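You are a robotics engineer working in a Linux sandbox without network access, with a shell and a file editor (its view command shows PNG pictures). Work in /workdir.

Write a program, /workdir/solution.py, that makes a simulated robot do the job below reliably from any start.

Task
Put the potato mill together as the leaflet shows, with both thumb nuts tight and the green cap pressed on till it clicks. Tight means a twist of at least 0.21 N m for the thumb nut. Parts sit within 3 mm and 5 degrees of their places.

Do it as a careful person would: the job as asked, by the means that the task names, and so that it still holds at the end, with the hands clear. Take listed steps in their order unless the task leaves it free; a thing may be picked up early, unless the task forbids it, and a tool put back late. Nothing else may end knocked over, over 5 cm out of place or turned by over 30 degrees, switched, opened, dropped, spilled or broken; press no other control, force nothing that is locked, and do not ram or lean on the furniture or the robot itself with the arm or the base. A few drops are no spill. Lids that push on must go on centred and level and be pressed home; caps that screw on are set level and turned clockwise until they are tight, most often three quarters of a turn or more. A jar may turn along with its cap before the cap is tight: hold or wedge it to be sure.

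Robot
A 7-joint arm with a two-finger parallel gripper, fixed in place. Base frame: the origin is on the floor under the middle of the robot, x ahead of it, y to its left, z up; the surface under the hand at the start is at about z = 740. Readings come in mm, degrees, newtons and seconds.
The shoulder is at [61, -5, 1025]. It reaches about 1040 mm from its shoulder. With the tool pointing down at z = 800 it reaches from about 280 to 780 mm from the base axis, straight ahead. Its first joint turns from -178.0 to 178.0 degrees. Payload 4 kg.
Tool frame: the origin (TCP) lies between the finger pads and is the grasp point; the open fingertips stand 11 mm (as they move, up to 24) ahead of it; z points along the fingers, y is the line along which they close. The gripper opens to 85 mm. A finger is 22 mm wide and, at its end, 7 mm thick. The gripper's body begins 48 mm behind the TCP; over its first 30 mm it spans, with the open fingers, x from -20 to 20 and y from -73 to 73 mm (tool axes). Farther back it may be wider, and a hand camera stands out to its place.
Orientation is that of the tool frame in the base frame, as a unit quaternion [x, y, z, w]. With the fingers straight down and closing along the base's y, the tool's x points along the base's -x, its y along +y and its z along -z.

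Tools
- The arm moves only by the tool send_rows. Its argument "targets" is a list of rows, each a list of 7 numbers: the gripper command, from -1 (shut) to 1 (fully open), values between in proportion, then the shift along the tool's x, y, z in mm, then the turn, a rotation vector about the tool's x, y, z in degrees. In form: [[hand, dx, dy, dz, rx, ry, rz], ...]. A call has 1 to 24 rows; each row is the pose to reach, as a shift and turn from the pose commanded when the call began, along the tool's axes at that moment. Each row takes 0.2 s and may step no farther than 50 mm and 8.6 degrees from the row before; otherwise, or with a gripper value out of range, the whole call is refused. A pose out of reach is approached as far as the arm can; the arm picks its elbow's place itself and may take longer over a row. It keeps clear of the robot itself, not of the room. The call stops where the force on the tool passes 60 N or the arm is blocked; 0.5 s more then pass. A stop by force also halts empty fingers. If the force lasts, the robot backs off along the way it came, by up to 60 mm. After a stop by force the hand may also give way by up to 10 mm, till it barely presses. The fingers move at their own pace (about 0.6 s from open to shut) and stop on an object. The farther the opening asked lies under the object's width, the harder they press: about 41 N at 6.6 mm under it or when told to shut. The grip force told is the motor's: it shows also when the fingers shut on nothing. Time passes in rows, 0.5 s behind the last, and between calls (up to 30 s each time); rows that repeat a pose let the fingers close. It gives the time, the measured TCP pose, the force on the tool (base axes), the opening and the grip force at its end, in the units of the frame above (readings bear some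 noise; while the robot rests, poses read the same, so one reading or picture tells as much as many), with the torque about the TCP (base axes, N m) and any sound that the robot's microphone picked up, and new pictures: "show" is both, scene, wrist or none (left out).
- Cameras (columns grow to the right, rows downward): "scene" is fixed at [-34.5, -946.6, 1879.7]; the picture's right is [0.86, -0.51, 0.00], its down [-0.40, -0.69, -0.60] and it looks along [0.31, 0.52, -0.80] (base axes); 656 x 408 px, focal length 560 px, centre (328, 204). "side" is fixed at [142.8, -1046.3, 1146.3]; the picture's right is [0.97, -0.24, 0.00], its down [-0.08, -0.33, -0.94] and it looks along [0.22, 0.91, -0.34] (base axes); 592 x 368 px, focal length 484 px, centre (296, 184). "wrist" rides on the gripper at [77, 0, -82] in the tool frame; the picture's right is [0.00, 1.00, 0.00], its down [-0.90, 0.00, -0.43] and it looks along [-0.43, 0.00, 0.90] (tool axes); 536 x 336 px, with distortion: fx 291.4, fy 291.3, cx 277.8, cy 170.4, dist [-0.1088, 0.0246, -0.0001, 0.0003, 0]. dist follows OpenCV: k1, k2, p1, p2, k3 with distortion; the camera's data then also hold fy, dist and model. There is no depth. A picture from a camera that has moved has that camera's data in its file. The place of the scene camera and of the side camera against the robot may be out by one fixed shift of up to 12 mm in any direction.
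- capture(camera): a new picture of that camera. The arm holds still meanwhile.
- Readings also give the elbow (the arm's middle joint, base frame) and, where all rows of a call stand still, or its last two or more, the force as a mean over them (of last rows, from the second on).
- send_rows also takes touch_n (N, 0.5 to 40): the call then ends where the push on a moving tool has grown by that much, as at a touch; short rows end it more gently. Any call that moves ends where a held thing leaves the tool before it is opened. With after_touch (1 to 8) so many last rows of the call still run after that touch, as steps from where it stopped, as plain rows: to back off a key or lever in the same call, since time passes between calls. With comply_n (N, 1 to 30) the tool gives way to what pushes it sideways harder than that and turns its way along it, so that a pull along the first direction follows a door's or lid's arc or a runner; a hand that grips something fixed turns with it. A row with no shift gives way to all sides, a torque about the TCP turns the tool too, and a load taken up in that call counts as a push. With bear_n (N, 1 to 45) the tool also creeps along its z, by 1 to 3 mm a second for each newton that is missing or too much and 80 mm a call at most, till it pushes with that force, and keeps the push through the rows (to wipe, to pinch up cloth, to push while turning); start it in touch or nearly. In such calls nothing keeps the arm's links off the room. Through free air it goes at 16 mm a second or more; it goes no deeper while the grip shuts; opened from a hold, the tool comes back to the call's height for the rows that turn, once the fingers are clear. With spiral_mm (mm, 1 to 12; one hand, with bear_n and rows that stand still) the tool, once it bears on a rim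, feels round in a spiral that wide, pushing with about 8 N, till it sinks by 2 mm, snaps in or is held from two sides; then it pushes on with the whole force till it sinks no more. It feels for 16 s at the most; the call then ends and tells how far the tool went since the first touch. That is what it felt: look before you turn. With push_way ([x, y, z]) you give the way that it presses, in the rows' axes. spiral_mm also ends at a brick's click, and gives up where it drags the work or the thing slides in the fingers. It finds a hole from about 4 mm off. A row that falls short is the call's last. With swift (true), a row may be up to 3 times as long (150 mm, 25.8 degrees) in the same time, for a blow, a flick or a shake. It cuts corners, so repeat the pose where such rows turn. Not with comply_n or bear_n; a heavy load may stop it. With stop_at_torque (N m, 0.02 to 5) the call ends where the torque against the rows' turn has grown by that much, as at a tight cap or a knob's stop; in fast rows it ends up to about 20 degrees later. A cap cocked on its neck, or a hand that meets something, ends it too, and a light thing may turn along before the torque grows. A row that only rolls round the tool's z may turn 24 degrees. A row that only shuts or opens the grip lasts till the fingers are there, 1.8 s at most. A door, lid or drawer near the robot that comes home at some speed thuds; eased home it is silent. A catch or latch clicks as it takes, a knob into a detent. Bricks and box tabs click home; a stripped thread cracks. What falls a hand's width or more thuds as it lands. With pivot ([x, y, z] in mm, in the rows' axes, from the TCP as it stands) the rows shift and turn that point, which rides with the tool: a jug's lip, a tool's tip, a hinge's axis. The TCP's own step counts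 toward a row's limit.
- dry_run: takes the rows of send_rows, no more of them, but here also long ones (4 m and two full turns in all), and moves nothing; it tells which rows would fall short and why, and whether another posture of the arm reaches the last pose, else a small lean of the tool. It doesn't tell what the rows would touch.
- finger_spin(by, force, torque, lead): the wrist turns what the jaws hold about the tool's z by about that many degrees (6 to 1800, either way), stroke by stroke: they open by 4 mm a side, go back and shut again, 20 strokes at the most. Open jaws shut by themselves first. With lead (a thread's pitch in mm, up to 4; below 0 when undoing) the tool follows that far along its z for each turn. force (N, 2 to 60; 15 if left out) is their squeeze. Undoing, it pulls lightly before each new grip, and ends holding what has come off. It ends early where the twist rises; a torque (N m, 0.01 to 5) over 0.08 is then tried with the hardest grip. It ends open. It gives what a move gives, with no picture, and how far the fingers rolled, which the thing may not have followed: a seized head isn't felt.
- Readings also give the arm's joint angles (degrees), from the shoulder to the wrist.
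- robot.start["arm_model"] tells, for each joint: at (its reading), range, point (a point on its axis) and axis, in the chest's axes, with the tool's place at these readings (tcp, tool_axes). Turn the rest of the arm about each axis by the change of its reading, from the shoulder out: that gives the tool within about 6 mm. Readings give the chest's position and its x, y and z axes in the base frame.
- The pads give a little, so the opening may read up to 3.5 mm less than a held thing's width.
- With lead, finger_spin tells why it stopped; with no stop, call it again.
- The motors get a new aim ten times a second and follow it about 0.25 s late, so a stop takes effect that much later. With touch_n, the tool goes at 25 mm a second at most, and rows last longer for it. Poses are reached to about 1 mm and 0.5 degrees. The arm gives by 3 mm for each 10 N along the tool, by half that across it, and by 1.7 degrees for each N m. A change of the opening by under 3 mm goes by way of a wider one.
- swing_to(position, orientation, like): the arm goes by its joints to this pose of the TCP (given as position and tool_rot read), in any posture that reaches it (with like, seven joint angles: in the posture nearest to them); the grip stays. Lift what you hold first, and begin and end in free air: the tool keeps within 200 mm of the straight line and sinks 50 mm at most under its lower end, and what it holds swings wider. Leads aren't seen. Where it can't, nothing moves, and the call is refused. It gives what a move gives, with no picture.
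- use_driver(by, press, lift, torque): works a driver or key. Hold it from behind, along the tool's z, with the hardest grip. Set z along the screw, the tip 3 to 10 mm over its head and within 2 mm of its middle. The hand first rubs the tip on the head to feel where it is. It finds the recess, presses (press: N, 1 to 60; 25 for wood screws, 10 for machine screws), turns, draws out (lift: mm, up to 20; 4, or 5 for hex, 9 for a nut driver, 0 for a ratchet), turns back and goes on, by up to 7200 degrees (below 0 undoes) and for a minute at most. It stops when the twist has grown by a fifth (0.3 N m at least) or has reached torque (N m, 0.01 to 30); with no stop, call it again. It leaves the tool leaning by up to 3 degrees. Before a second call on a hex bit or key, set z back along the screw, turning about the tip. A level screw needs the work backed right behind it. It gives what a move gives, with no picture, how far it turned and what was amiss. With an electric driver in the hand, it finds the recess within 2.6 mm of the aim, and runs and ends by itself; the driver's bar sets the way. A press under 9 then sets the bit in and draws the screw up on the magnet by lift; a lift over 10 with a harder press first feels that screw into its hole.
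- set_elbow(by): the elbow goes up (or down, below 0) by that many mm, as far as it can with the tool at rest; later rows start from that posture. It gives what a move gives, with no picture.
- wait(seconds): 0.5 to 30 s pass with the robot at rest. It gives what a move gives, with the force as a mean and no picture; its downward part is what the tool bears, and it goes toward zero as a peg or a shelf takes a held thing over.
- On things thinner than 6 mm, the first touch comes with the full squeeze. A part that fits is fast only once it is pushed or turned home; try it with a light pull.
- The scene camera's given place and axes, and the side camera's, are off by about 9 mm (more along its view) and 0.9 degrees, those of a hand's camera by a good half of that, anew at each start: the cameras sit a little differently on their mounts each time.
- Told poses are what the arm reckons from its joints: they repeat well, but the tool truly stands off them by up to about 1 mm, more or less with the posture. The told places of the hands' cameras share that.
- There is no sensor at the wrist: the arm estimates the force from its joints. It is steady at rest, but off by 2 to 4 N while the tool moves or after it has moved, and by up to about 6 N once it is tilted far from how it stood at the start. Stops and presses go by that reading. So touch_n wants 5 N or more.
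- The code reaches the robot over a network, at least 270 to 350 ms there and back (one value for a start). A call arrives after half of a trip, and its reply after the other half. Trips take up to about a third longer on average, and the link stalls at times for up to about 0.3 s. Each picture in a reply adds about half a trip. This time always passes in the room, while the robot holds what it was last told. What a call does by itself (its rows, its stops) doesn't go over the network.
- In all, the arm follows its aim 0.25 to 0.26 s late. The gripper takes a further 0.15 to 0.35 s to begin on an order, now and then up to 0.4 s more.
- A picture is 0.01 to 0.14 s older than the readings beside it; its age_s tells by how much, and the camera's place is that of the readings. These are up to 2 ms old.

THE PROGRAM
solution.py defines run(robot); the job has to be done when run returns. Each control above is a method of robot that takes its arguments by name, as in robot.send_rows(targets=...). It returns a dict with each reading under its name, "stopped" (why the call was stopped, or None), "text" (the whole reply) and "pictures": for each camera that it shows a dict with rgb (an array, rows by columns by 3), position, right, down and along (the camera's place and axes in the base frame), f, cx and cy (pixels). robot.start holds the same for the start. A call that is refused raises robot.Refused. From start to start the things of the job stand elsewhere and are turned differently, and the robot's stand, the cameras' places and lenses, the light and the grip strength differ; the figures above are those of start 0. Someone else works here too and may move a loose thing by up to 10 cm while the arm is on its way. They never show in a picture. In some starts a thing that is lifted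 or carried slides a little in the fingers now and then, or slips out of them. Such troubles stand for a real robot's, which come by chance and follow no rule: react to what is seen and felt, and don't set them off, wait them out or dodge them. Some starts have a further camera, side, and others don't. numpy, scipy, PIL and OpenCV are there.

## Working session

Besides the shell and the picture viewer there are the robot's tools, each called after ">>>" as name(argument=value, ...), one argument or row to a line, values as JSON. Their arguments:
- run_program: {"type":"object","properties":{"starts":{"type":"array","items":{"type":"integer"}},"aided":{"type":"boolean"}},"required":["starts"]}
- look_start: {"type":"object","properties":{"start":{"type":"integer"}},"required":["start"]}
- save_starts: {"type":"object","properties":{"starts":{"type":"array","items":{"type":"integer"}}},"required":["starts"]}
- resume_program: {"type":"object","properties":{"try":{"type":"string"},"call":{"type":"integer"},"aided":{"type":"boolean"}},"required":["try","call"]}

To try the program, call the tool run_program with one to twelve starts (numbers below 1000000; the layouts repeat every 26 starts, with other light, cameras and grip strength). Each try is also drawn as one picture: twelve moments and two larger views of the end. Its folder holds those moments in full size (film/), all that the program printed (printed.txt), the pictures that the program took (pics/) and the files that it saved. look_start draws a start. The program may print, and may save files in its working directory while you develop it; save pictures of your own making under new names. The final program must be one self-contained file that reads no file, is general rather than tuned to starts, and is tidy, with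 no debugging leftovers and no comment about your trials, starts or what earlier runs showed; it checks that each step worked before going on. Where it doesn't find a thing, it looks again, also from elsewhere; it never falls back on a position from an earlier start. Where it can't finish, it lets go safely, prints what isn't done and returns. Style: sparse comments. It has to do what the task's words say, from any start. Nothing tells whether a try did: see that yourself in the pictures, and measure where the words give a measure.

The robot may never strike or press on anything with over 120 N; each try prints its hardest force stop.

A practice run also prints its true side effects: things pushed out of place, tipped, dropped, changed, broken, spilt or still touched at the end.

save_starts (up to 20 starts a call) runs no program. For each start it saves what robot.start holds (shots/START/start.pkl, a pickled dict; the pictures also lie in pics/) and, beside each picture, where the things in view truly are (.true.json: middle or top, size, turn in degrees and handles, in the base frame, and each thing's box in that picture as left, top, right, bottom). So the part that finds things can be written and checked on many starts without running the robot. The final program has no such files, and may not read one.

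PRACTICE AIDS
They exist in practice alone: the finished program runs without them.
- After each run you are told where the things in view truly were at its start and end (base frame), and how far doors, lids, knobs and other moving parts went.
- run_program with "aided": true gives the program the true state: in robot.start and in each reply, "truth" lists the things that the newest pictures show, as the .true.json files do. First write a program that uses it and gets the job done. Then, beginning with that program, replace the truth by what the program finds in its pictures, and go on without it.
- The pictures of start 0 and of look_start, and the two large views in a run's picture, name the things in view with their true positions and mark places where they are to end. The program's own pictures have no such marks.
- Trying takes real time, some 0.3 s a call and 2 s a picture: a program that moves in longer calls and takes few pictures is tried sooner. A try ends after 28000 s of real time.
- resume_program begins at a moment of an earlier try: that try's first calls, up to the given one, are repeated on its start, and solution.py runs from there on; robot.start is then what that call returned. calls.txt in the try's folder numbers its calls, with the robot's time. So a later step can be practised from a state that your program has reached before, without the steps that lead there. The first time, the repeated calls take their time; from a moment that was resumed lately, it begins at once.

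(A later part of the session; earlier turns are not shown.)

```bash
cd /workdir; cat src/d_plan.py src/e_arm.py
```

```text
# ---------------------------------------------------------------- reach and clearance

SHOULDER = np.array([60, 0, 1025.])
UPPER_ARM, FOREARM, WRIST = 420.8, 314.3, 309.5
MAST = np.array([-55, 167, 0.])
TRUNK = np.vstack([rod(50, 740, 1100).skin(12) + SHOULDER * X, rod(36, 740, 1500).skin(12) + MAST])


def forward(q):
    """Elbow, wrist and tool pose at joint angles q."""
    R = rz(q[0]) @ ry(q[1])
    elbow = SHOULDER + UPPER_ARM * R[:, 2]
    R = R @ rz(-q[2]) @ ry(q[3])
    wrist = elbow + FOREARM * R[:, 2]
    R = R @ rz(-q[4]) @ ry(q[5]) @ rz(180 - q[6])
    return elbow, wrist, pose(wrist + WRIST * R[:, 2], R)


def mast_gap(elbow, wrist):
    s = np.linspace(0, 1, 12)[:, None]
    P = np.vstack([SHOULDER + s * (elbow - SHOULDER), elbow + s * (wrist - elbow)])
    return norm((P - MAST)[:, :2], axis=1).min()


def posture(T):
    """Elbow-up joint angles for a tool pose, the elbow swung aside only for the mast; None if out of reach."""
    W = T[:3, 3] - WRIST * T[:3, 2] - SHOULDER
    if not 255 < norm(W) < 727:
        return None
    ahead = bearing(W)
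    for j1 in np.arange(min(ahead, 95), min(ahead, 95) - 31, -5):
        a, b, c = rz(-j1) @ W
        k = (UPPER_ARM ** 2 + a * a + b * b + c * c - FOREARM ** 2) / (2 * UPPER_ARM * np.hypot(a, c))
        if k > .999:
            return None
        j2 = 90 - np.degrees(np.arctan2(c, a) + np.arccos(k))
        elbow = SHOULDER + UPPER_ARM * (rz(j1) @ ry(j2))[:, 2]
        if mast_gap(elbow, SHOULDER + W) < 100:
            continue
        f = ry(-j2) @ [a, b, c] - UPPER_ARM * Z
        j3, j4 = -bearing(f), angle(f, Z)
        M = (rz(j1) @ ry(j2) @ rz(-j3) @ ry(j4)).T @ T[:3, :3] @ rz(180)
        sign = 1 if M[0, 2] > 0 else -1
        q = np.array([j1, j2, j3, j4, -bearing(sign * M[:2, 2]), sign * angle(M[:, 2], Z),
                      -bearing(sign * M[2, :2] * [-1, 1])])
        return q if abs(q[2]) < 85 and abs(q[5]) < 112 and abs(q[6]) < 135 else None


def strain(T):
    """How awkward a tool pose is for the arm."""
    q = posture(T)
    if q is None:
        return np.inf
    return (abs(q[6]) / 90) ** 3 + (q[4] / 50) ** 2 + np.clip(28 - q[5], 0, 30) / 5 + max(0, 28 - q[3]) / 5


def hand_gap(T, width, cloud, sweep=0, margin=4):
    """The least distance of the hand from the table and the cloud, less a margin for all but the fingers."""
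    spans = hand_spans(width)
    spans[:, 0, 2] -= sweep
    extra = np.r_[0, 1, np.full(len(spans) - 2, margin)]
    up = T[2, :3]
    table = (np.minimum(spans[:, 0] * up, spans[:, 1] * up)[:, ::2].sum(1) - spans[:, 1, 1] * abs(up[1])
             + T[2, 3] - TABLE - extra).min()
    P = apply(inv(T), cloud)
    P[:, 1] = abs(P[:, 1])
    P = P[(P[:, 1] < 110) & (abs(P[:, 0] - 20) < 120) & (P[:, 2] < 55), None]
    d = np.maximum(spans[:, 0] - P, P - spans[:, 1])
    gaps = norm(np.maximum(d, 0), axis=2) + np.minimum(d.max(2), 0) - extra
    return gaps.min(initial=30) if table > .8 else -9


def backed(T, by):
    return T @ pose(-by * Z)


def standoff(T):
    """How far back from T the hand begins its approach; 0 if that is out of reach."""
    return next((by for by in (60, 45, 32) if posture(backed(T, by)) is not None), 0)


def between(A, B, s):
    return pose(A[:3, 3] + s * (B[:3, 3] - A[:3, 3]), A[:3, :3] @ turn(s * turn_of(A[:3, :3].T @ B[:3, :3])))


def steps(A, B, shift, spin):
    n = int(max(norm(B[:3, 3] - A[:3, 3]) / shift, norm(turn_of(A[:3, :3].T @ B[:3, :3])) / spin)) + 1
    return [between(A, B, (i + 1) / n) for i in range(n)]


def finely(path):
    return path[:1] + [T for A, B in zip(path, path[1:]) for T in steps(A, B, 20, 4.1)]


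class Room:
    """What the hand has to keep clear of while it handles `thing`. The outline is known to have no walls in it."""

    def __init__(self, things, outline, thing=None):
        self.cloud = np.vstack([TRUNK] + [t.cloud() for t in things if t is not thing])
        self.sides = ConvexHull(outline[:, :2]).equations if things else np.zeros((1, 3))
        self.middle = outline.mean(0)

    def near(self, p):
        return self.cloud[norm(self.cloud - p, axis=1) < 420]

    def overhang(self, T):
        """How far the hand stands out over the outline."""
        P = apply(T, [(103, 0, -95), (-64, 0, -95), (0, 74, -70), (0, -74, -70), (50, 0, -350), (-50, 0, -350),
                      (0, 50, -350), (0, -50, -350), (0, 0, 24)])
        return max(0, (P[:, :2] @ self.sides[:, :2].T + self.sides[:, 2]).max())

    def gap(self, T, width, load=None):
        """`load` is a carried thing, posed in the tool's frame."""
        gap = hand_gap(T, width, self.cloud)
        if load:
            box = Box(load.shape.middle, np.ptp(load.shape.cloud, axis=0))
            gap = min(gap, box.gap(apply(inv(T @ load.T), self.cloud)).min())
        return gap

    def line_gap(self, A, B, width, load):
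        path = steps(A, B, 20, 8)
        return min(self.gap(T, width, load) for T in path) if all(posture(T) is not None for T in path) else -99

    def free_spots(self, kind, outline):
        """The roomiest spots of the table within an outline of places where things have stood."""
        sides = ConvexHull(outline[:, :2]).equations
        xs, ys = (np.arange(a, b, 30) for a, b in zip(outline.min(0)[:2], outline.max(0)[:2]))
        spots = [np.array([x, y, TABLE]) for x in xs for y in ys if (sides @ [x, y, 1]).max() < -kind.shape.radius]
        tall = .6 * np.minimum(self.cloud[:, 2] - TABLE, 150)

        def worth(p):
            free = (norm((self.cloud - p)[:, :2], axis=1) - tall).min() - kind.shape.radius
            return min(free, 70) - abs(norm((p - SHOULDER)[:2]) - 500) / 6 if free > 5 else -np.inf

        chosen = []
        for p in sorted(spots, key=worth, reverse=True):
            if len(chosen) < 3 and worth(p) > -np.inf and all(norm(p - c) > 80 for c in chosen):
                chosen.append(p)
        return chosen

    def way_out(self, T, width, load, height):
        """The pose `height` over T, or as far back along the hand as it takes to get clear of things."""
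        near = self.near(T[:3, 3])
        tree, back = KDTree(near), T[:3, 2] * [1, 1, 0] / T[2, 2]

        def worth(slant):
            path = steps(T, shifted(T, height * (Z + slant * back)), 8, 1)
            if posture(path[-1]) is None:
                return -99
            gap = min(tree.query(apply(P @ load.T, load.shape.cloud))[0].min() for P in path)
            return np.clip(gap, 2.5, 5) + min(0, *(hand_gap(P, width, near, 0, 1) for P in path)) - 1.5 * slant

        return shifted(T, height * (Z + max((0, .5, 1, 1.5), key=worth) * back))

    def aloft(self, T, width, load, height):
        """A pose over T, drawn in towards the robot if need be, with hand and load above `height`."""
        low = apply(T @ load.T, load.shape.cloud)[:, 2].min() if load else T[2, 3] - 30
        if low > height:
            return T
        inward, best = unit((SHOULDER - T[:3, 3]) * [1, 1, 0]), (-np.inf, T)
        for pull in (0, 25, -25, 50, -50, 80, 120, 160, 210):
            up = shifted(T, (height - low) * Z + pull * inward)
            gap = self.line_gap(T, up, width, load)
            best = max(best, (min(gap, 12) - abs(pull) / 60, up), key=lambda b: b[0])
            if gap > 12:
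                break
        return best[1]


def hull(P):
    return P[ConvexHull(P[:, :2]).vertices]


def cheapest(options, limit, penalty):
    """The best of (cost, value) options once penalty(value) is added, if under the limit."""
    best = None
    for cost, value in sorted(options, key=lambda o: o[0]):
        if cost >= limit:
            break
        cost += penalty(value)
        if cost < limit:
            limit, best = cost, (cost, value)
    return best


Plan = collections.namedtuple("Plan", "cost thing grip start goal release")


def plan_transfer(thing, goals, rise, room, slide=0, shunned=(), pinches=None):
    """The best grip, and the part's poses before and after, to bring it down from `rise` over one of the goals.

    The part may be let go up to `slide` above its goal. Returns None if no grip serves for both ends.
    """
    kind, best, limit = thing.kind, None, 60
    starts = [thing.T] if pinches else [thing.T @ F @ S for F in kind.flips for S in kind.turns]
    at_start, at_goal = room.near(thing.T[:3, 3]), room.near(goals[0][:3, 3])

    def crowding(T, gap):
        return np.inf if gap < .4 else np.interp(gap, [0, 2, 7, 20], [24, 14, 3, 0]) + max(0, room.overhang(T) - 50) / 8

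    def facing(poses):
        """Those at which the hand comes from above, with the fingers about level."""
        return [P for P in poses if P[2, :3] @ grip.T[:3, 2] < -.55 and abs(P[2, :3] @ grip.T[:3, 1]) < .45]

    def pick_penalty(start):
        T = start @ grip.T
        if any(norm(T - S) < 3 and norm((T - S)[:3, :3]) < .1 for S in shunned):
            return np.inf
        by = standoff(T)
        if not by or posture(shifted(T, 35 * Z)) is None:
            return np.inf
        gap = hand_gap(T, grip.open, at_start, 60)
        if -3 < gap < .4:
            return 16 + (60 - by) / 3 + crowding(T, hand_gap(T, grip.open, at_start, 60, 1))
        return (60 - by) / 3 + crowding(T, gap)

    def release_height(goal):
        for up in np.arange(0, slide + 1, 8):
            gap = min(hand_gap(shifted(goal @ grip.T, h * Z), grip.open, at_goal, 20) for h in (up, up + 25))
            if gap > (2 if up + 8 > slide else 6):
                return up, gap
        return 0, -1

    def place_penalty(goal):
        up, gap = release_height(goal)
        return up / 16 + crowding(goal @ grip.T, gap) + strain(shifted(goal @ grip.T, rise * Z))

    for grip in sorted(pinches or kind.grips, key=lambda g: g.cost):
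        if grip.cost >= limit:
            break
        if not facing(starts) or not facing(goals):
            continue
        if hand_gap(shifted(grip.T, 2000 * Z), grip.open, kind.shape.cloud + 2000 * Z, 60) < 1:
            continue
        pick = cheapest([(strain(S @ grip.T), S) for S in facing(starts)], limit - grip.cost, pick_penalty)
        place = pick and cheapest([(strain(G @ grip.T), G) for G in facing(goals)], limit - grip.cost - pick[0],
                                  place_penalty)
        if place:
            limit = grip.cost + pick[0] + place[0]
            best = Plan(limit, thing, grip, pick[1], place[1], release_height(place[1])[0])
    return best


def plan_setting_down(thing, spot, room, shunned=()):
    """Ways to bring a part to a spot on the table: standing, or else lying so that it can be stood up from there."""
    kind = thing.kind
    choices = [[kind.lying(spot, 0, yaw) for yaw in range(0, 360, 15)]]
    if not thing.upright():
        homeward = bearing(SHOULDER - spot) + 90
        choices += [[kind.lying(spot, tilt, homeward + yaw) @ S for S in kind.turns]
                    for tilt in kind.rests[:0:-1] for yaw in (0, 50, -50, 100, -100)]
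    return filter(None, (plan_transfer(thing, goals, 35, room, 0, shunned) for goals in choices))


def straddle(P):
    """Where fingers that close along y meet the points P: their middle, gap and depth, and how askew that is."""
    low, high = P[:, 1].min(), P[:, 1].max()
    A, B = (S[S[:, 2] < S[:, 2].min() + 4] for S in (P[P[:, 1] < low + .9], P[P[:, 1] > high - .9]))
    skew = norm(A[:, None, ::2] - B[:, ::2], axis=2).min() / (high - low + .1)
    return (low + high) / 2, high - low, max(A[:, 2].min(), B[:, 2].min()), skew


def pinches_of(thing, room):
    """Whatever grips fit on opposite sides of a part where it lies."""
    cloud, middle = thing.cloud(), thing.middle()
    close = room.cloud[norm(room.cloud - middle, axis=1) < 50 + 2 * thing.shape.radius][::2]
    leans = [(lean, way) for lean in range(0, 55, 9) for way in range(0, 360, 15 if lean > 9 else 30 if lean else 360)]
    for (lean, way), spin in itertools.product(leans, range(0, 180, 12)):
        R = rz(way) @ ry(lean) @ rz(spin - way) @ DOWN
        Q = (cloud - middle) @ R
        for x in np.arange(-3, 4) * max(4, np.ptp(Q[:, 0]) / 7):
            P = Q[abs(Q[:, 0] - x) < 9]
            if abs(R[2, 1]) > .45 or len(P) < 25 or x < Q[:, 0].min() + 3 or x > Q[:, 0].max() - 3:
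                continue
            y, width, depth, skew = straddle(P)
            T = pose(middle + R @ [x, y, depth + 2.5 - fingertip(min(width, 85))], R)
            if 7 < width < 60 and skew < .45 and hand_gap(T, width + 7, close, 40, 1) > .4:
                cost = width / 3 + 15 * skew + abs(x) / 6 + lean / 18 - 4
                yield from (Pinch(inv(thing.T) @ T @ S, width, cost) for S in HALVES)


def plan_rescue(thing, spots, room, shunned):
    """A move that takes a part from a tight or far place to a free spot, whichever way up it is."""
    pinches = list(pinches_of(thing, room))
    for spot in spots if pinches else ():
        down = shifted(thing.T, spot - np.r_[thing.middle()[:2], thing.cloud()[:, 2].min()])
        plan = plan_transfer(thing, [swung(down, spot, a * Z) for a in range(0, 360, 20)], 35, room, 0, shunned, pinches)
        if plan:
            return plan


def hemmed(thing, room, shunned=()):
    """What it costs just to take a part up and put it back."""
    plan = plan_transfer(thing, [thing.T @ S for S in thing.kind.turns], 35, room, 0, shunned)
    return plan.cost if plan else np.inf


def plan_stroke(nut, room):
    """The widest swing of the hand round a nut, as a grip and its tool poses in the tightening sense."""
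    cloud, options = room.near(nut.T[:3, 3]), []
    for grip in nut.kind.grips[:7]:
        ring = [nut.T @ pose(R=rz(-a)) @ grip.T for a in range(0, 360, 8)]
        costs = np.array([strain(T) if hand_gap(T, grip.open, cloud) > 1.5 else np.inf for T in ring])
        stride = 1 if grip.lean else 2
        for first, length in itertools.product(range(len(ring)), range(3, 12)):
            run = (first + np.arange(stride * length + 1)) % len(ring)
            if costs[run].max() < 5:
                options.append((len(run) - abs(grip.lean) / 4 - costs[run].mean(), grip, [ring[i] for i in run[::stride]]))
    if not options:
        raise Failed("the hand has no room to turn it")
    return max(options, key=lambda o: o[0])[1:]


# ---------------------------------------------------------------- moving the arm

SHORT = "out of reach"


class Arm:
    def __init__(self, robot):
        self.robot, self.asked, self.mount, self.bias = robot, 85, np.eye(4), np.zeros(3)
        self.loaded, self.gripped, self.heard = False, 0, ""
        self.note(robot.start)

    def note(self, reply):
        """Takes in a reply's readings and returns why the call was stopped, if it was."""
        self.reply, self.q, self.width = reply, np.array(reply["joint angles"]), reply["gripper_width"]
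        self.T = pose(reply["position"] + self.bias, Rotation.from_quat(reply["tool_rot"]).as_matrix())
        self.heard += "".join(line for line in reply["text"].splitlines() if line.startswith("heard"))
        if self.loaded and (self.width < max(1, self.gripped - 6) or "left the tool" in (reply["stopped"] or "")):
            self.loaded = False
            raise Failed("it slipped out of the fingers")
        return reply["stopped"] or (SHORT if SHORT in reply["text"] else None)

    def send(self, path, origin=None, widths=None, **options):
        """Sends poses as rows. `origin` is the pose last commanded, where that is known."""
        moves = inv(self.T if origin is None else origin) @ path
        rows = [np.r_[np.clip(width / 42.5 - 1, -1, 1), M[:3, 3], turn_of(M[:3, :3])].round(4).tolist()
                for M, width in zip(moves, widths or itertools.repeat(self.asked))]
        try:
            return self.note(self.robot.send_rows(targets=rows, show="none", **options))
        except self.robot.Refused as why:
            raise Failed(f"a move was refused: {why}")

    def move(self, T, step=35, spin=7.5, **options):
        """Goes straight to T, easing in at the end."""
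        for _ in range(12):
            path = steps(self.T, T, step, spin)
            if len(path) < 24:
                return self.send(path[:-1] + [between(([self.T] + path)[-2], T, .7), T], **options)
            stopped = self.send(path[:22], **options)
            if stopped:
                return stopped
        return "it makes no headway"

    def set_fingers(self, width):
        self.asked, self.loaded = width, False
        self.send([self.T])

    def check(self, stopped, T):
        if stopped and norm(self.T[:3, 3] - T[:3, 3]) > 10:
            error = Unreached if stopped == SHORT or "robot's body" in stopped else Failed
            raise error(f"the arm was stopped: {stopped}")

    def go(self, T, step=35):
        self.check(self.move(T, step), T)

    def swing_to(self, T, q):
        """Returns whether the robot found a way."""
        try:
            reply = self.robot.swing_to(position=(T[:3, 3] - self.bias).tolist(), like=q.tolist(),
                                        orientation=Rotation.from_matrix(T[:3, :3]).as_quat().tolist())
            self.check(self.note(reply), T)
        except self.robot.Refused:
            return False
        except Unreached:
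            self.move(swung(self.T, SHOULDER, -7 * Z))  # Away from the mast.
            return False
        return True

    def swing(self, T, room, load):
        """Goes to T by the joints; if need be in stages that lie no lower and no farther out than the ends."""
        q = posture(T)
        if q is None:
            raise Unreached("a pose is out of reach")
        if self.swing_to(T, q):
            return
        floor, edge = min(self.T[2, 3], T[2, 3]), max(20, room.overhang(self.T), room.overhang(T))
        for j in np.linspace(self.q, q, 5)[1:-1]:
            P = forward(j)[2]
            inward = max(0, room.overhang(P) - edge) * unit((room.middle - P[:3, 3]) * [1, 1, 0])
            P = shifted(P, inward + max(0, floor - P[2, 3]) * Z)
            if room.gap(P, self.width, load) < 18:
                P = room.aloft(P, self.width, load, TABLE + 250)
            if not self.swing_to(P, j):
                with contextlib.suppress(Unreached):
                    self.go(P)
        if not self.swing_to(T, q):
            self.go(T)

    def travel(self, T, room, load=None):
        """Goes to T over the top of things, or straight if it is near and the way is clear."""
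        def clear(a, b):
            return a is not None and all(room.gap(forward(q)[2], self.width, load) > 18
                                         for q in np.linspace(a, b, 25)[1:-1])

        over = None
        if len(steps(self.T, T, 35, 7.5)) > 4 or room.line_gap(self.T, T, self.width, load) < 8:
            for height in (125, 170, 205, 250, 295, 350):
                up, end = (room.aloft(P, self.width, load, TABLE + height) for P in (self.T, T))
                if posture(end) is None:
                    continue
                over = end
                if clear(posture(up), posture(end)) or height > 290:
                    if up is not self.T and posture(up) is not None:
                        with contextlib.suppress(Unreached):
                            self.go(up, 25 if load else 35)
                    if clear(self.q, posture(end)):
                        break
            self.swing(T if over is None else over, room, load)
        if over is not T:
            self.go(T)

    def look(self):
        view = View(self.robot.capture(camera="wrist")["pictures"]["wrist"], self.mount)
        offset = (view.told @ inv(CAMERA))[:3, 3] - self.T[:3, 3]
        self.bias, self.T = self.bias + offset, shifted(self.T, offset)
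        view.blockers = [(fingers(self.width), self.T)]
        return view

    def viewpoint(self, target, eye, twist, room):
        """A tool pose that aims the camera at the target from about `eye`, the last joint near `twist`."""
        def penalty(T):
            return np.inf if room.gap(T, self.width) < 25 or room.overhang(T) > 60 else 0

        options = []
        pulls = [(SHOULDER, pull) for pull in (0, 50, 100, 160, 230, -50, -100)]
        for towards, pull in pulls + [(room.middle, pull) for pull in (80, 160, 240)]:
            at = eye + pull * unit((towards - eye) * [1, 1, 0])
            for roll in range(0, 360, 15):
                T = pose(at, align(Z, target - at) @ rz(roll)) @ inv(CAMERA)
                cost = strain(T) + abs(pull) / 12
                if cost < np.inf:
                    options.append((cost + abs(posture(T)[6] - twist) / 15, T))
        best = cheapest(options, 99, penalty)
```

```bash
cd /workdir; cat src/f_find.py
```

```text
# ---------------------------------------------------------------- finding things

def share(counts):
    return counts[1] / (counts[0] + 5)


def blurred(image, sigma):
    return cv2.GaussianBlur(np.float32(image), (0, 0), sigma)


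def grown(mask, size):
    return cv2.dilate(np.float32(mask), np.ones((size, size)))


def edge_field(view):
    """Each pixel's edge direction as a double-angle vector, of length near 1 on a clear edge."""
    root = np.sqrt(view.rgb + 8)
    gx, gy = cv2.Sobel(root, -1, 1, 0), cv2.Sobel(root, -1, 0, 1)
    power = (gx * gx + gy * gy).sum(2)
    field = np.dstack([(gx * gx - gy * gy).sum(2), 2 * (gx * gy).sum(2)])
    return field / (power + 1.5 + 8 * np.median(power))[..., None]


def scan(shape, poses, fields, axes, span, step):
    """Slides each pose over a grid along the axes; returns (score, pose) where it best meets the edges."""
    ticks = np.arange(-(span // step), span // step + 1) * step
    grid = np.array(list(itertools.product(ticks, repeat=len(axes))))
    found = []
    for T in poses:
        score = np.zeros(len(grid))
        for view, field in fields:
            P, n = view.outline(shape, T, spacing=np.clip(shape.radius / 10, 3, 8))
            P = apply(T, P)
            slopes = np.stack([(view.pixels(P + a) - view.pixels(P - a)).ravel() / 2 for a in axes])
            seen = view.sample(field, view.pixels(P) + (grid @ slopes).reshape(len(grid), -1, 2))
            score += seen[..., 0] @ (n[:, 0] ** 2 - n[:, 1] ** 2) + seen[..., 1] @ (2 * n.prod(1)) - .1 * len(P)
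        found.append((score.max(), shifted(T, grid[score.argmax()] @ axes)))
    return sorted(found, key=lambda f: -f[0])


def footprint(thing, ground, margin):
    ij = ((thing.cloud() - ground[0, 0]) / 3).round().astype(int)[:, :2]
    ij = ij[((ij >= 0) & (ij < len(ground))).all(1)]
    mask = np.zeros(ground.shape[:2])
    mask[ij[:, 1], ij[:, 0]] = 1
    return grown(mask, margin) > 0


def clash(a, b):
    """Whether two things would be in one place. The sieve's holes look like the edges of any grey part."""
    if b.kind is LEAFLET:
        x, y, z = apply(inv(b.T), a.cloud()).T
        return ((abs(x) < 210) & (y > .55 * z - 95)).mean() > .08
    if b.kind is SIEVE and a.kind.tint == "grey" and not b.placed:
        return norm((a.middle() - b.middle())[:2]) < 48
    return norm(a.middle() - b.middle()) < 16 and not (b.kind is HOPPER and b.placed)


class Search:
    """Looks for things in a set of pictures, within `reach` of a place on the table."""

    def __init__(self, views, place, reach):
        self.views, self.place, self.reach = views, np.r_[place[:2], TABLE], reach
        logs = {v: np.log(blurred(v.rgb, .6) + 4) @ np.float32([[0, 1, 0], [1, -1, 1], [0, 0, -1]]) for v in views}
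        lit = {v: np.median(c[c[..., 0] > np.percentile(c[..., 0], 65)], 0) for v, c in logs.items()}
        white = np.median(list(lit.values()) or [np.zeros(3)], 0)
        self.colours = {v: np.moveaxis(c - [lit[v][0], *white[1:]], 2, 0) for v, c in logs.items()}
        self.edges, self.found = {v: edge_field(v) for v in views}, []

    def tinted(self, view, kind):
        return TINTS[kind.tint](*self.colours[view])

    def seeds(self, kind, things, deck=None, rim=None):
        """Spots on the table or a deck, the likeliest first, where the views agree on a patch of the kind's colour,
        or on a rim of the given radius and height."""
        centre, reach = self.place, min(self.reach, 420) if kind is LEAFLET else self.reach
        if deck:
            centre, reach = deck.middle() * [1, 1, 0] + (deck.cloud()[:, 2].min() + DECKS[deck.kind]) * Z, 180
        ticks = np.arange(-max(reach, 180), max(reach, 180), 3.)
        ground = centre + np.dstack([*np.meshgrid(ticks, ticks), np.zeros([len(ticks)] * 2)])
        total, weight = np.zeros((2, *ground.shape[:2]))
        for view in self.views:
            mask, sharp = self.tinted(view, kind), norm(self.edges[view], axis=2) > .5
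            if kind is LEAFLET:
                mask = blurred(sharp, 12) > .25
            elif kind.tint == "grey":
                mask = mask * grown(sharp, 3)
            uv = view.pixels(ground + (rim[1] if rim else 120 if kind is LEAFLET else min(kind.height / 2, 15)) * Z)
            seen = view.inside(uv) * view.sample(view.clear(), uv)
            total += seen * np.sqrt(view.sample(blurred(mask, 1), uv))
            weight += seen
        agreed = (total / (weight + .5)) ** 2
        for t in things:
            if t.kind is LEAFLET:
                P = apply(inv(t.T), ground)
                agreed[(P[..., 1] > -95) & (abs(P[..., 0]) < 215) | (P[..., 1] > 70)] = 0
            elif t.kind.tint == kind.tint or t.shape.radius < 40 or kind is LEAFLET:
                agreed[footprint(t, ground, 3)] = 0
        size = np.sqrt(np.ptp(kind.shape.cloud, axis=0)[:2].prod()) / 8
        blobs = blurred(agreed, size) - blurred(agreed, 2.5 * size)
        if rim:
            ring = np.exp(-(np.hypot(*np.mgrid[-26:27, -26:27]) - rim[0] / 3) ** 2 / 2)
            blobs = cv2.filter2D(np.sqrt(agreed), -1, ring / ring.sum()) - blurred(np.sqrt(agreed), 3 * size)
        peaks = (blobs == ndimage.maximum_filter(blobs, int(3 * size))) & (blobs > .012)
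        peaks &= (norm(ground - self.place, axis=2) < self.reach + 30) & (norm(ground[..., :2], axis=2) > 150)
        if deck:
            peaks &= footprint(deck, ground, 9)
        return ground[peaks][np.argsort(-blobs[peaks])]

    def best_views(self, P, things):
        others = [(t.shape, t.T) for t in things]
        around = P + 25 * np.array([X, -X, Y, -Y, Z])
        shown = {v: v.shows(around, others).mean() ** 2 / norm(v.T[:3, 3] - P) for v in self.views}
        return sorted((v for v in self.views if shown[v]), key=shown.get)[-4:]

    def judge(self, thing, views, things):
        """Edge points in view, and those of them that lie on an edge of the thing's colour.

        Against the sieve's holes, a grey part's edges count for little.
        """
        counts = np.zeros(2)
        holes = [(t.shape, t.T) for t in things if t.kind is SIEVE and t.placed and thing.kind in (SPINDLE, CRANK)]
        for view in views:
            P, n, uv, w = view.match(thing.shape, thing.T, 2, thing.neighbours(things))
            P = apply(thing.T, P)
            met = (abs(((view.pixels(P) - uv) * n).sum(1)) < 1.1) & (w > 0)
            worth = np.where(view.shows(2 * P - view.T[:3, 3], holes), 1, .15) if holes else np.ones(len(P))
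            counts += worth.sum(), worth @ (met * view.sample(grown(self.tinted(view, thing.kind), 7), uv))
        return counts

    def fields(self, kind, spot, blur, things):
        """The best views of a spot, each with its edges of the kind's colour blurred by so many mm."""
        return [(v, blurred(self.edges[v] * grown(self.tinted(v, kind), 7)[..., None],
                            blur * v.f[0] / norm(v.T[:3, 3] - spot))) for v in self.best_views(spot + 15 * Z, things)]

    def candidate(self, kind, seed, things):
        radius, plane = kind.shape.radius, np.array([X, Y])
        step = np.clip(radius / 20, 2, 6)
        fields, found = self.fields(kind, seed, .7 * step, things), [(-np.inf, 0, Thing(kind, pose()))]
        for tilt in kind.rests if fields else ():
            poses = [kind.lying(seed, tilt, yaw) for yaw in kind.yaws(tilt, 100 * step / radius)]
            poses = [T for T in poses if kind is not LEAFLET or T[:3, 1] @ seed > 0]
            T = scan(kind.shape, poses, fields, plane, 12 + .6 * radius, step)[0][1]
            for fine in (3, 1.5) if radius > 110 else ():
                fields = self.fields(kind, T[:3, 3], .7 * fine, things) or fields
                poses = [T @ pose(R=rz(a * fine / 2.5 + flip)) for a in range(-6, 7) for flip in (0, 180)[:1 + (kind is STAND)]]
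                T = scan(kind.shape, poses, fields, plane, 10 * fine, fine)[0][1]
            found.append(self.settle(Thing(kind, T), [f[0] for f in fields], things))
        return max(found, key=lambda f: f[0])

    def askew(self, guess, things):
        """Like `candidate`, for a part near a guess that may have come to rest against other things."""
        kind, T, middle = guess.kind, guess.T, pose(guess.shape.middle)
        fine = np.clip(kind.shape.radius / 25, 1.3, 2.5)
        for most, swing, step in ((3.2, 13, 1.8 * fine), (1.5, 10, 1.4 * fine), (1.5, 5, fine)):
            fields = self.fields(kind, (T @ middle)[:3, 3], .7 * step, things)
            if len(fields) < 2:
                return -np.inf, 0, guess
            turns = [v for v in itertools.product(range(-3, 4), range(-3, 4), [0] if kind.turns is ROUND else [-1, 0, 1])
                     if norm(v[:2]) < most]
            poses = [T @ middle @ pose(R=turn(swing * np.array(v))) @ inv(middle) for v in turns]
            T = scan(kind.shape, poses, fields, np.eye(3), 5 * step, step)[0][1]
        views, leeway = [f[0] for f in fields], [3, 3, 3, 4, 4, 4]
        found = [self.settle(Thing(kind, T), views, things, leeway)]
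        if kind in (CAP, NUT):
            over = found[0][2].T @ middle @ pose(R=rx(180)) @ inv(middle)
            found += [self.settle(Thing(kind, shifted(over, h * over[:3, 2])), views, things, leeway) for h in (-3, 0, 3)]
        evidence, support, thing = max(found, key=lambda f: f[0])
        return .85 * evidence if thing.cloud()[:, 2].min() > TABLE - 1.6 * fine else -np.inf, support - .06, thing

    def perched(self, kind, seat, rise, things):
        """Like `candidate`, for a part that has dropped on to what it goes on, at any turn and height."""
        poses = [shifted(seat @ pose(R=rz(a)), h * Z) for a in kind.yaws(0, 4) for h in np.arange(2, rise + 6, 9)]
        fields = self.fields(kind, seat[:3, 3] + rise * Z, 1.5, things)
        if len(fields) < 2:
            return -np.inf, 0, None
        thing = Thing(kind, scan(kind.shape, poses, fields, Z[None], 4.5, 1.5)[0][1])
        level = self.settle(thing, [f[0] for f in fields], things, [2, 2, 2, 2, 2, 3])
        return max(level, self.askew(Thing(kind, shifted(seat, 4 * Z)), things), key=lambda f: f[0])

    def tumbled(self, kind, centre, things):
        """Candidates for a long part that lies across the hopper."""
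        fields = self.fields(kind, centre, 3, things)
        poses = [pose(centre, rz(a) @ rx(tilt) @ rz(b)) @ pose(-kind.shape.middle) for a in range(0, 360, 15)
                 for tilt, b in (itertools.product((60, 80, 100), range(0, 180, 30)) if kind is SPINDLE else
                                 itertools.product(range(0, 360, 30), (0,)))]
        ranked = scan(kind.shape, poses, fields, np.eye(3), 20, 5) if len(fields) > 1 else []
        return [self.askew(Thing(kind, T), things) for _, T in ranked[:3]]

    def settle(self, thing, views, things, leeway=None):
        """Fits a thing to the views; returns the evidence for it, the share of its edges found, and the thing."""
        others = thing.neighbours(things)
        thing.T = fit(thing.shape, thing.T, views, leeway or thing.leeway(5), (4, 2.5, 1.5), others)
        counts = self.judge(thing, views, things)
        if thing.kind.grips and len(views) > 1 and .4 < share(counts) < .7:
            slanted = Thing(thing.kind, fit(thing.shape, thing.T, views, [3, 3, 2, 4, 4, 4], (4, 2.5, 1.5), others))
            better = self.judge(slanted, views, things)
            if share(better) > max(share(counts) + .15, .72):
                thing.T, counts = slanted.T, better
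        favour = 1.12 if thing.kind is NUT and thing.T[2, 2] < -.9 else 1  # On its head it shows an upright nut's edges too.
        return favour * (counts[1] - .45 * counts[0]) / max(len(views), 2), share(counts), thing

    def holds(self, thing, things):
        """Whether a thing is still about where it was, as far as the views tell. Its pose is made exact."""
        views = self.best_views(thing.middle() + 10 * Z, [t for t in things if t is not thing and not t.placed])
        if len(views) < 2:
            return True
        others = [t for t in things if t is not thing]
        found = [self.settle(Thing(thing.kind, thing.T), views, others)]
        if thing.kind is BASE and found[0][1] < .68:
            poses = [thing.T @ pose(R=rz(a)) for a in range(-6, 7)]
            ranked = scan(BASE.shape, poses, self.fields(BASE, thing.middle(), 1.4, []), np.array([X, Y]), 14, 2)
            found += [self.settle(Thing(BASE, T), views, others) for _, T in ranked[:2]]
        _, support, fitted = max(found, key=lambda f: f[0])
        if support > .6:
            thing.T = fitted.T
        return support > .45

    def find(self, wanted, things, least, fallen=False, guess=None):
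        """Adds to `things` those of the wanted kinds that show with at least that much evidence.

        A guess from other pictures is more readily believed."""
        decks = [t for t in things if t.kind in DECKS and t.upright()
                 and norm((t.middle() - self.place)[:2]) < self.reach + t.shape.radius]
        seeds = [(kind, self.seeds(kind, things, deck)) for kind in dict.fromkeys(wanted)
                 for deck in [None] + [d for d in decks if kind.shape.radius < 70 and d.kind.tint != kind.tint]]
        seeds += [(kind, self.seeds(kind, things, rim=RIMS[kind])[:2]) for kind in wanted if kind in RIMS]
        views = guess and self.best_views(guess.middle() + 10 * Z, things)
        found = [self.settle(Thing(guess.kind, guess.T), views, things), self.askew(guess, things)] if views else []
        hoppers = [t.middle() for t in things if t.kind is HOPPER and t.placed and fallen and not guess]
        for rank in range(10):
            if rank == 3:
                found += [f for kind in {SPINDLE, CRANK} & set(wanted) for p in hoppers for f in self.tumbled(kind, p, things)]
            fresh = [self.candidate(kind, spots[rank], things) for kind, spots in seeds if rank < len(spots)]
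            found += fresh + [self.askew(f[2], things) for f in fresh if fallen and rank < 4 and .25 < f[1] < .8]
            missing, chosen = list(wanted), []
            for evidence, support, thing in sorted(found, key=lambda f: -f[0]):
                apart = not any(clash(thing, t) for t in things + [c[1] for c in chosen])
                expected = not thing.kind.grips or guess and norm(guess.middle() - thing.middle()) < 15
                floor = .5 if expected else .6 - min(.07, evidence / 500)
                if thing.kind in missing and evidence > least and support > floor and apart:
                    missing.remove(thing.kind)
                    chosen.append((support, thing))
            if not missing and rank >= len(wanted) - 1 and min(c[0] for c in chosen) > .8 - .025 * rank:
                break
        self.found += found
        things += [c[1] for c in chosen]
        return missing

    def leads(self, kind, things):
        """Where a kind came closest to being found."""
        leads = []
        for evidence, _, thing in sorted(self.found, key=lambda f: -f[0]):
            if thing.kind is kind and evidence > 1 and not any(clash(thing, t) for t in things + leads):
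                leads.append(thing)
        return leads
```

```bash
cd /workdir; sed -n 1,340p src/g_job.py
```

```text
# ---------------------------------------------------------------- knowing the table

# Kinds in the order in which they are looked for, the plainest first.
WAVES = [[BASE], [LEAFLET], [STAND], [BRIDGE], [SIEVE], [HOPPER], [BOWL], [CAP], [NUT, NUT, COLLAR], [CREAM, CREAM],
         [BLACK, BLACK], [CRANK], [SPINDLE]]

# Camera stops round a place: bearing from straight out, distance of the aim and of the eye, height, last joint.
OVERHEAD = [(0, 0, 0, 470, 0), (180, 80, 130, 470, 0), (90, 200, 80, 470, -90), (270, 200, 80, 470, 90)]
RING = [(45, 320, 190, 430, 0), (90, 320, 190, 430, -90), (135, 320, 190, 430, -90), (180, 150, 90, 430, -100),
        (225, 320, 190, 430, 0), (270, 320, 190, 430, 90), (315, 320, 190, 430, 90), (0, 100, 60, 430, 100)]
OUTER = [(300, 450, 240, 420, 0), (250, 450, 260, 420, 0), (200, 350, 230, 420, 90), (160, 350, 230, 420, -90),
         (110, 450, 260, 420, 0), (60, 450, 240, 420, 0)]
CLOSE = [(100, 0, 140, 350, -60), (180, 0, 100, 370, 0), (260, 0, 140, 350, 60)]


class Table:
    """Where the things are, and the looking that it takes to know."""

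    def __init__(self, arm):
        self.arm, self.things, self.followed = arm, [], []
        self.outline, self.surface = TRUNK, None  # Round what is known to be free of walls, and to be table.

    def room(self, thing=None, things=None):
        return Room(things or self.things, self.outline, thing)

    def one(self, kind):
        return next(t for t in self.things if t.kind is kind)

    def loose(self, kind):
        return [t for t in self.things if t.kind is kind and not t.placed]

    def missing(self, waves=WAVES):
        counts = collections.Counter(k for wave in waves for k in wave)
        return list((counts - collections.Counter(t.kind for t in self.things)).elements())

    def tour(self, place, stops):
        place = np.r_[place[:2], TABLE]
        for side, aim, eye, height, twist in stops:
            way, room = rz(bearing(place - SHOULDER) + side) @ X, self.room()
            T = self.arm.viewpoint(place + aim * way, place + eye * way + height * Z, twist, room)
            if T is not None:
                with contextlib.suppress(Unreached):
                    self.arm.travel(T, room)
                yield self.arm.look()

    def identify(self, search, least, waves=WAVES, fallen=False, guess=None):
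        for wave in waves:
            if self.missing([wave]):
                n = len(self.things)  # DEV
                search.find(self.missing([wave]), self.things, least, fallen, guess)
                for t in self.things[n:]: log('found', t.kind.name, np.array([f[:2] for f in search.found if f[2] is t][0]), error(self, t))  # DEV
        if self.surface is None:  # Later finds may have fallen close to a wall.
            self.outline = hull(np.vstack([self.outline] + [t.cloud() for t in self.things]))

    def survey(self):
        """Finds the base, then everything round it, and calibrates the hand camera on what it sees."""
        arm, scene = self.arm, self.arm.robot.start["pictures"]["scene"]
        aim = scene["position"] + np.array(scene["along"]) * (TABLE - scene["position"][2]) / scene["along"][2]
        arm.move(shifted(arm.T, max(0, TABLE + 330 - arm.T[2, 3]) * Z))
        arm.set_fingers(0)
        for view in self.tour(aim, OVERHEAD):
            if not Search([view], aim, 420).find([BASE], self.things, 10):
                break
        else:
            raise Failed("the base was not found")
        base = self.one(BASE)
        self.outline = np.vstack([TRUNK] + [base.middle() + 270 * S[:3, 0] for S in ROUND])
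        views = [view, *self.tour(base.middle(), RING)]
        arm.mount = calibrate(views, [base], arm.mount, (12, 8, 5, 3, 2))
        self.identify(Search(views, base.middle(), 620), 10)
        level = [t for t in self.things if t.kind is not LEAFLET and t.T[2, 2] > .9995]
        arm.mount = calibrate(views, level, arm.mount, (3, 2, 1.5, 1.2))
        log('mount', arm.mount[:3, 3], turn_of(arm.mount[:3, :3]), [k.name for k in self.missing()]); np.save('mount.npy', arm.mount)  # DEV
        if self.missing():
            search = Search(views + list(self.tour(base.middle(), OUTER)), base.middle(), 660)
            self.identify(search, 5)
            for kind in self.missing(WAVES[3:]):
                self.follow(kind, search)
        self.surface = hull(np.vstack([t.cloud() for t in self.things if t.kind is not LEAFLET]))

    def move_mill(self, T):
        """Takes T for the base's pose; what is mounted goes along."""
        change = T @ np.linalg.inv(self.one(BASE).T)
        for t in self.things:
            if t.placed or t.kind is BASE:
                t.T = change @ t.T

    def review(self, place, stops, reach):
        """Takes new pictures round a place and brings the things there up to date. Returns their Search."""
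        self.arm.set_fingers(0)
        search, base = Search(list(self.tour(place, stops)), place, reach), self.one(BASE)
        rest = [t for t in self.things if t is not base and not t.placed]
        before = base.T
        if not search.holds(base, self.things) and not search.find([BASE], rest, 5):
            base.T = min((rest[-1].T @ S for S in HALVES), key=lambda T: norm((T - before)[:3, :3]))
        now, base.T = base.T, before
        self.move_mill(now)
        log('base now', (now - before)[:3, 3], error(self, base))  # DEV
        self.things = [t for t in self.things if t.placed or not t.kind.grips or search.holds(t, self.things)]
        return search

    def seek(self, kind, search=None):
        """Looks for a lost part in the pictures at hand, then in new ones of the whole table."""
        for stops in (None, RING, OUTER + RING[::2]):
            if stops:
                search = self.review(self.one(BASE).middle(), stops, 660)
            known = list(self.things)
            if search:
                self.identify(search, 7, WAVES[3:], fallen=True)
            for thing in [t for t in self.things if t not in known]:
                self.inspect(thing)
            if search:
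                self.follow(kind, search)
            if kind not in self.missing():
                return

    def follow(self, kind, search):
        """Has a close look at the likeliest of the places where a missing part was half made out."""
        for lead in search.leads(kind, self.things)[:2]:
            if kind in self.missing() and all(norm(lead.middle() - p) > 30 for p in self.followed):
                log('lead', kind.name, lead.middle(), error(self, lead))  # DEV
                self.followed.append(lead.middle())
                self.inspect(lead)

    def inspect(self, thing):
        """Finds a part anew in close pictures, taken from the side that the mill leaves open."""
        place = thing.middle()
        away = bearing(place - self.one(BASE).middle()) - bearing(place - SHOULDER)
        self.things = [t for t in self.things if t is not thing]
        search = self.review(place, [(away + a, 0, 150, 320, 0) for a in (-75, 0, 75)] + OVERHEAD[:1], 70)
        self.identify(search, 7, [wave for wave in WAVES if thing.kind in wave], True, thing)

    def refit(self, thing, views, leeway, reaches=(6, 4, 2.5, 1.5, 1.2), T=None, frame=np.eye(3)):
        """A thing's pose as the views show it, and how many of its edge points show and match."""
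        others = thing.neighbours(self.things)
        T = fit(thing.shape, thing.T if T is None else T, views, leeway, reaches, others, frame)
        return T, sum(v.support(thing.shape, T, others) for v in views)


# ---------------------------------------------------------------- the job

class Step:
    """A part's seat on the base. It goes on over `mate`, may be let go up to `slide` above the seat,
    and stays `proud` of it until it is driven home."""

    def __init__(self, kind, x, z, mate=BASE, slide=0, proud=0):
        self.kind, self.seat, self.mate, self.slide, self.proud = kind, pose([x, 0, z]), mate, slide, proud
        self.thing, self.done = None, False


def leaflet_steps():
    return [Step(BLACK, POST, 18, slide=48), Step(BLACK, -POST, 18, slide=48), Step(BOWL, 0, 18), Step(HOPPER, 0, 78),
            Step(SIEVE, 0, 82), Step(SPINDLE, 0, 85, SIEVE), Step(CREAM, POST, 86), Step(CREAM, -POST, 86),
            Step(COLLAR, 0, 113.3, SPINDLE), Step(BRIDGE, 0, 138), Step(NUT, POST, 150, proud=6.7),
            Step(NUT, -POST, 150, proud=6.7), Step(CRANK, 0, 154.5, SPINDLE), Step(CAP, 0, 168.5, CRANK, proud=2.5)]


# Degrees that run a nut down, and twists (N m): one that shows it to be tight, and one beyond which it is not driven.
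RUN_DOWN, TIGHT, FIRM = 2250, .24, .48


class Job(Table):
    def __init__(self, robot):
        super().__init__(Arm(robot))
        self.steps, self.plan, self.held, self.tried = leaflet_steps(), None, None, []

    def goals(self, step):
        seat = self.one(BASE).T @ step.seat
        if step.mate is not BASE:
            mate = self.one(step.mate).T
            seat[:2, 3] = apply(mate, (seat[2, 3] - mate[2, 3]) * Z)[:2]
            if step.kind is CRANK:
                seat[:3, :3] = rz(bearing(mate[:3, 0]))
        return [seat @ S for S in (HALVES if step.kind is CRANK else step.kind.turns)]

    def entry(self, step):
        """How far over its seat a part first meets what it goes on."""
        if step.kind in (BOWL, SIEVE):
            return 8
        mate = self.one(SPINDLE if step.kind in (BRIDGE, CAP) else step.mate)
        return mate.T[2, 3] + mate.kind.height - self.one(BASE).T[2, 3] - step.seat[2, 3]

    def hover(self, step):
        """How far over its seat a part is held for a look."""
        return max(self.entry(step), BASE.height - 30 * (step.mate is SIEVE) - step.seat[2, 3]) + 22

    def route(self, step, thing, room, shunned, spots, depth):
        """The cost of getting a part to its seat with up to `depth` stops on the table, and the moves for it."""
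        plan = plan_transfer(thing, self.goals(step), self.hover(step), room, step.slide, shunned)
        best = (plan.cost + 25 * (thing.kind in (SPINDLE, CRANK) and not thing.upright()), [plan]) if plan else (np.inf, [])
        for spot in spots if depth and best[0] > 22 else ():
            for first in plan_setting_down(thing, spot, room, shunned):
                if first.cost + 8 < best[0]:
                    cost, rest = self.route(step, Thing(step.kind, first.goal), room, shunned, [spot], depth - 1)
                    best = min(best, (first.cost + cost + 8, [first] + rest), key=lambda b: b[0])
            if best[0] < 45:
                break
        return best

    def choose(self, step, shunned):
        """The moves that bring the handiest part of a step's kind to its seat; none if there is no way."""
        rooms = {t: self.room(t) for t in self.loose(step.kind)}
        for depth in range(4):
            routes = [self.route(step, t, room, shunned, depth and room.free_spots(step.kind, self.surface), depth)
                      for t, room in rooms.items()]
            cost, moves = min(routes, key=lambda b: b[0])
            if cost < (np.inf if depth else 22):
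                return moves
        return []

    def plan_aside(self, thing, planned=()):
        """The best move that takes a part to a free spot, clear also of the planned things."""
        spots = self.room(thing, [*self.things, *planned]).free_spots(thing.kind, self.surface)
        plans = [p for spot in spots for p in plan_setting_down(thing, spot, self.room(thing))]
        return min(plans, key=lambda p: p.cost, default=None)

    def plan_clearing(self, step):
        """A move that takes a part away before the growing mill walls it in, if one is needed."""
        base, index = self.one(BASE), self.steps.index(step)
        mill = [Thing(s.kind, base.T @ s.seat) for s in self.steps[:index]]
        later = [t for t in self.things if t.kind in [s.kind for s in self.steps[index:]] or not t.kind.grips]
        for thing in self.loose(step.kind):
            if norm((thing.middle() - base.middle())[:2]) < 250 and thing.upright():
                cost = hemmed(thing, self.room(thing, later + mill))
                plan = cost > 24 and self.plan_aside(thing, mill)
                if plan and plan.cost < cost - 10:
                    return plan

    def plan_freeing(self, kind, shunned):
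        """A move that takes away a neighbour, if all parts of a kind are hemmed in and that helps."""
        cost, thing = min(((hemmed(t, self.room(t), shunned), t) for t in self.loose(kind)), key=lambda c: c[0])
        others = [t for t in self.things if t.kind.grips and not t.placed and t is not thing]
        for other in sorted(others, key=lambda t: norm(t.cloud() - thing.middle(), axis=1).min())[:3 * (cost > 32)]:
            if hemmed(thing, self.room(thing, [t for t in self.things if t is not other])) < min(cost - 15, 45):
                plan = self.plan_aside(other)
                if plan and plan.cost < cost - 15:
                    return plan

    def pick(self):
        arm, thing, grip = self.arm, self.plan.thing, self.plan.grip
        thing.T = self.plan.start
        arm.set_fingers(grip.open)
        back = backed(thing.T @ grip.T, standoff(thing.T @ grip.T))
        arm.travel(back, self.room())
        seen, counts = self.refit(thing, [arm.look()], thing.leeway(4))
        moved = norm(apply(seen, grip.at) - apply(thing.T, grip.at))
        log('pick', thing.kind.name, 'lean', grip.lean, 'cost', self.plan.cost, 'support', share(counts), 'moved', moved, error(self, Thing(thing.kind, seen)))  # DEV
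        if share(counts) < .45 or moved > 7:
            raise Failed("it is not where it was")
        thing.T, T = seen, seen @ grip.T
        if arm.move(backed(T, 28), 5, touch_n=14) or arm.move(T, 4, touch_n=9) and norm((arm.T - T)[:3, 3]) > 2:
            arm.move(back, 16)
            raise Failed("the fingers met something")
        arm.set_fingers(0)
        log('width', arm.width, grip.width)  # DEV
        if not grip.least < arm.width < grip.width + 4:
            self.let_go()
            raise Failed("the grip missed it")
        self.held = inv(arm.T) @ thing.T
        self.held[1, 3] -= apply(self.held, grip.at)[1]
        arm.loaded, arm.gripped = True, min(arm.width, grip.least + 6)
        low = thing.cloud()[:, 2].min()
        top = max(t.cloud()[:, 2].max() for t in self.things if t.placed or t.kind is BASE)
        height = max(35, (low > TABLE + 60) * (top + 12 - low))
        arm.move(self.room(thing).way_out(arm.T, arm.width, Thing(thing.kind, self.held), height), 9)

    def let_go(self):
        self.arm.set_fingers(self.plan.grip.open)
        back = backed(self.arm.T, standoff(self.arm.T) or 32)
        self.arm.move(backed(self.arm.T, 20), 8)
        self.arm.move(back, 16)

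    def check_grip(self, view):
        """Finds where the part sits in the fingers now; returns the share of its edges that show there."""
        thing, tool = self.plan.thing, self.arm.T
        thing.T, across = tool @ self.held, tool[:3, 1]
        ahead, pivot = unit(np.cross(Z, across)), apply(thing.T, self.plan.grip.at)
        down, sag = np.cross(ahead, across), 1 if thing.kind in (BOWL, HOPPER) else .3
        frame, leeway = np.c_[ahead, across, down], [.3 * sag + .15, .7, .4, sag, .25, sag]
        field, doubt = [(view, blurred(edge_field(view), 2))], .004 if thing.kind is SPINDLE else .02
        fits = [self.refit(thing, [view], leeway, frame=frame)]

        def best():
            return max(fits, key=lambda f: share(f[1]) + .08 * (f is fits[0] and sag < 1)
                       - doubt * abs(turn_of(f[0][:3, :3] @ thing.T[:3, :3].T) @ across))

        def consider(poses, span=0):
            if span:
                poses = [T for _, T in scan(thing.shape, poses, field, np.array([down, .15 * ahead]), span, 1)[:2]]
            fits.extend(self.refit(thing, [view], leeway, (3, 2, 1.2), T, frame) for T in poses)

        if share(fits[0][1]) < .85:
            tilted = [swung(thing.T, pivot, a * across) for a in range(-24, 25, 3)]
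            consider([shifted(T, 6 * down) for T in tilted], 10)
            consider([shifted(thing.T, d * down) for d in range(2, 15, 2)])
            if thing.kind is SPINDLE:
                consider(tilted[4:13])
            if thing.kind is BRIDGE:
                consider([thing.T @ pose(R=rz(a)) for a in np.arange(-15, 16, 1.5)], 6)
            if thing.kind in (BOWL, HOPPER):
                consider([swung(T, pivot, a * ahead) for T in tilted for a in (-3, -1.5, 1.5, 3)], 5)
                for T in (thing.T, best()[0]):
                    consider([swung(T, pivot, a * ahead + b * across) for a in range(-3, 4) for b in range(-2, 3)], 3)
        if thing.kind is HOPPER:
            consider([best()[0] @ pose(R=rz(a)) for a in np.arange(-9, 10, .75)], 1)
        T, counts = best()
        log('in hand', share(fits[0][1]), share(counts), 'shift', (inv(tool) @ T - self.held)[:3, 3], 'turn', turn_of((inv(tool) @ T @ inv(self.held))[:3, :3]), error(self, Thing(thing.kind, T)))  # DEV
        if share(counts) > .3:
            thing.T, self.held = T, inv(tool) @ T
        return share(counts)

    def carry(self, T):
        thing = self.plan.thing
        self.arm.travel(T, self.room(thing), Thing(thing.kind, self.held))

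    def lay(self, goal):
        """Sets the held part down on the table."""
        arm = self.arm
        self.carry(shifted(goal @ inv(self.held), 35 * Z))
        self.check_grip(arm.look())
        T = goal @ inv(self.held)
        if not arm.move(shifted(T, 8 * Z), 5, touch_n=10):
            arm.move(shifted(T, -Z), 1.5, touch_n=8)
        self.plan.thing.T = goal
        self.let_go()

    def locate(self, mate, views):
        """Like `refit`, for a part of the mill that something is about to go on."""
        leeway = {BASE: [2, 2, .7, .15, .15, 1], SIEVE: [1, 1, 0, 0, 0, 0], SPINDLE: [1, 1, 0, .7, .7, 4],
                  CRANK: [1, 1, .1, 2, 2, 3]}[mate.kind]
        if views[-1].T[2, 2] > -.55:  # A level view tells little of depth.
            leeway = np.multiply(leeway, .2)
        fits = [self.refit(mate, views, leeway)]
        if mate.kind is CRANK:
            level = pose(mate.T[:3, 3], rz(bearing(mate.T[:3, 0])))
            poses = [level @ pose(R=rz(yaw) @ ry(sag)) for yaw in range(-6, 7, 2) for sag in (0, 2, 4)]
            ranked = scan(mate.shape, poses, [(v, blurred(edge_field(v), 1.5)) for v in views], np.array([X, Y]), 4, .5)
            fits += [self.refit(mate, views, leeway, (2.5, 1.5, 1.2), T) for _, T in ranked[:3]]
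```

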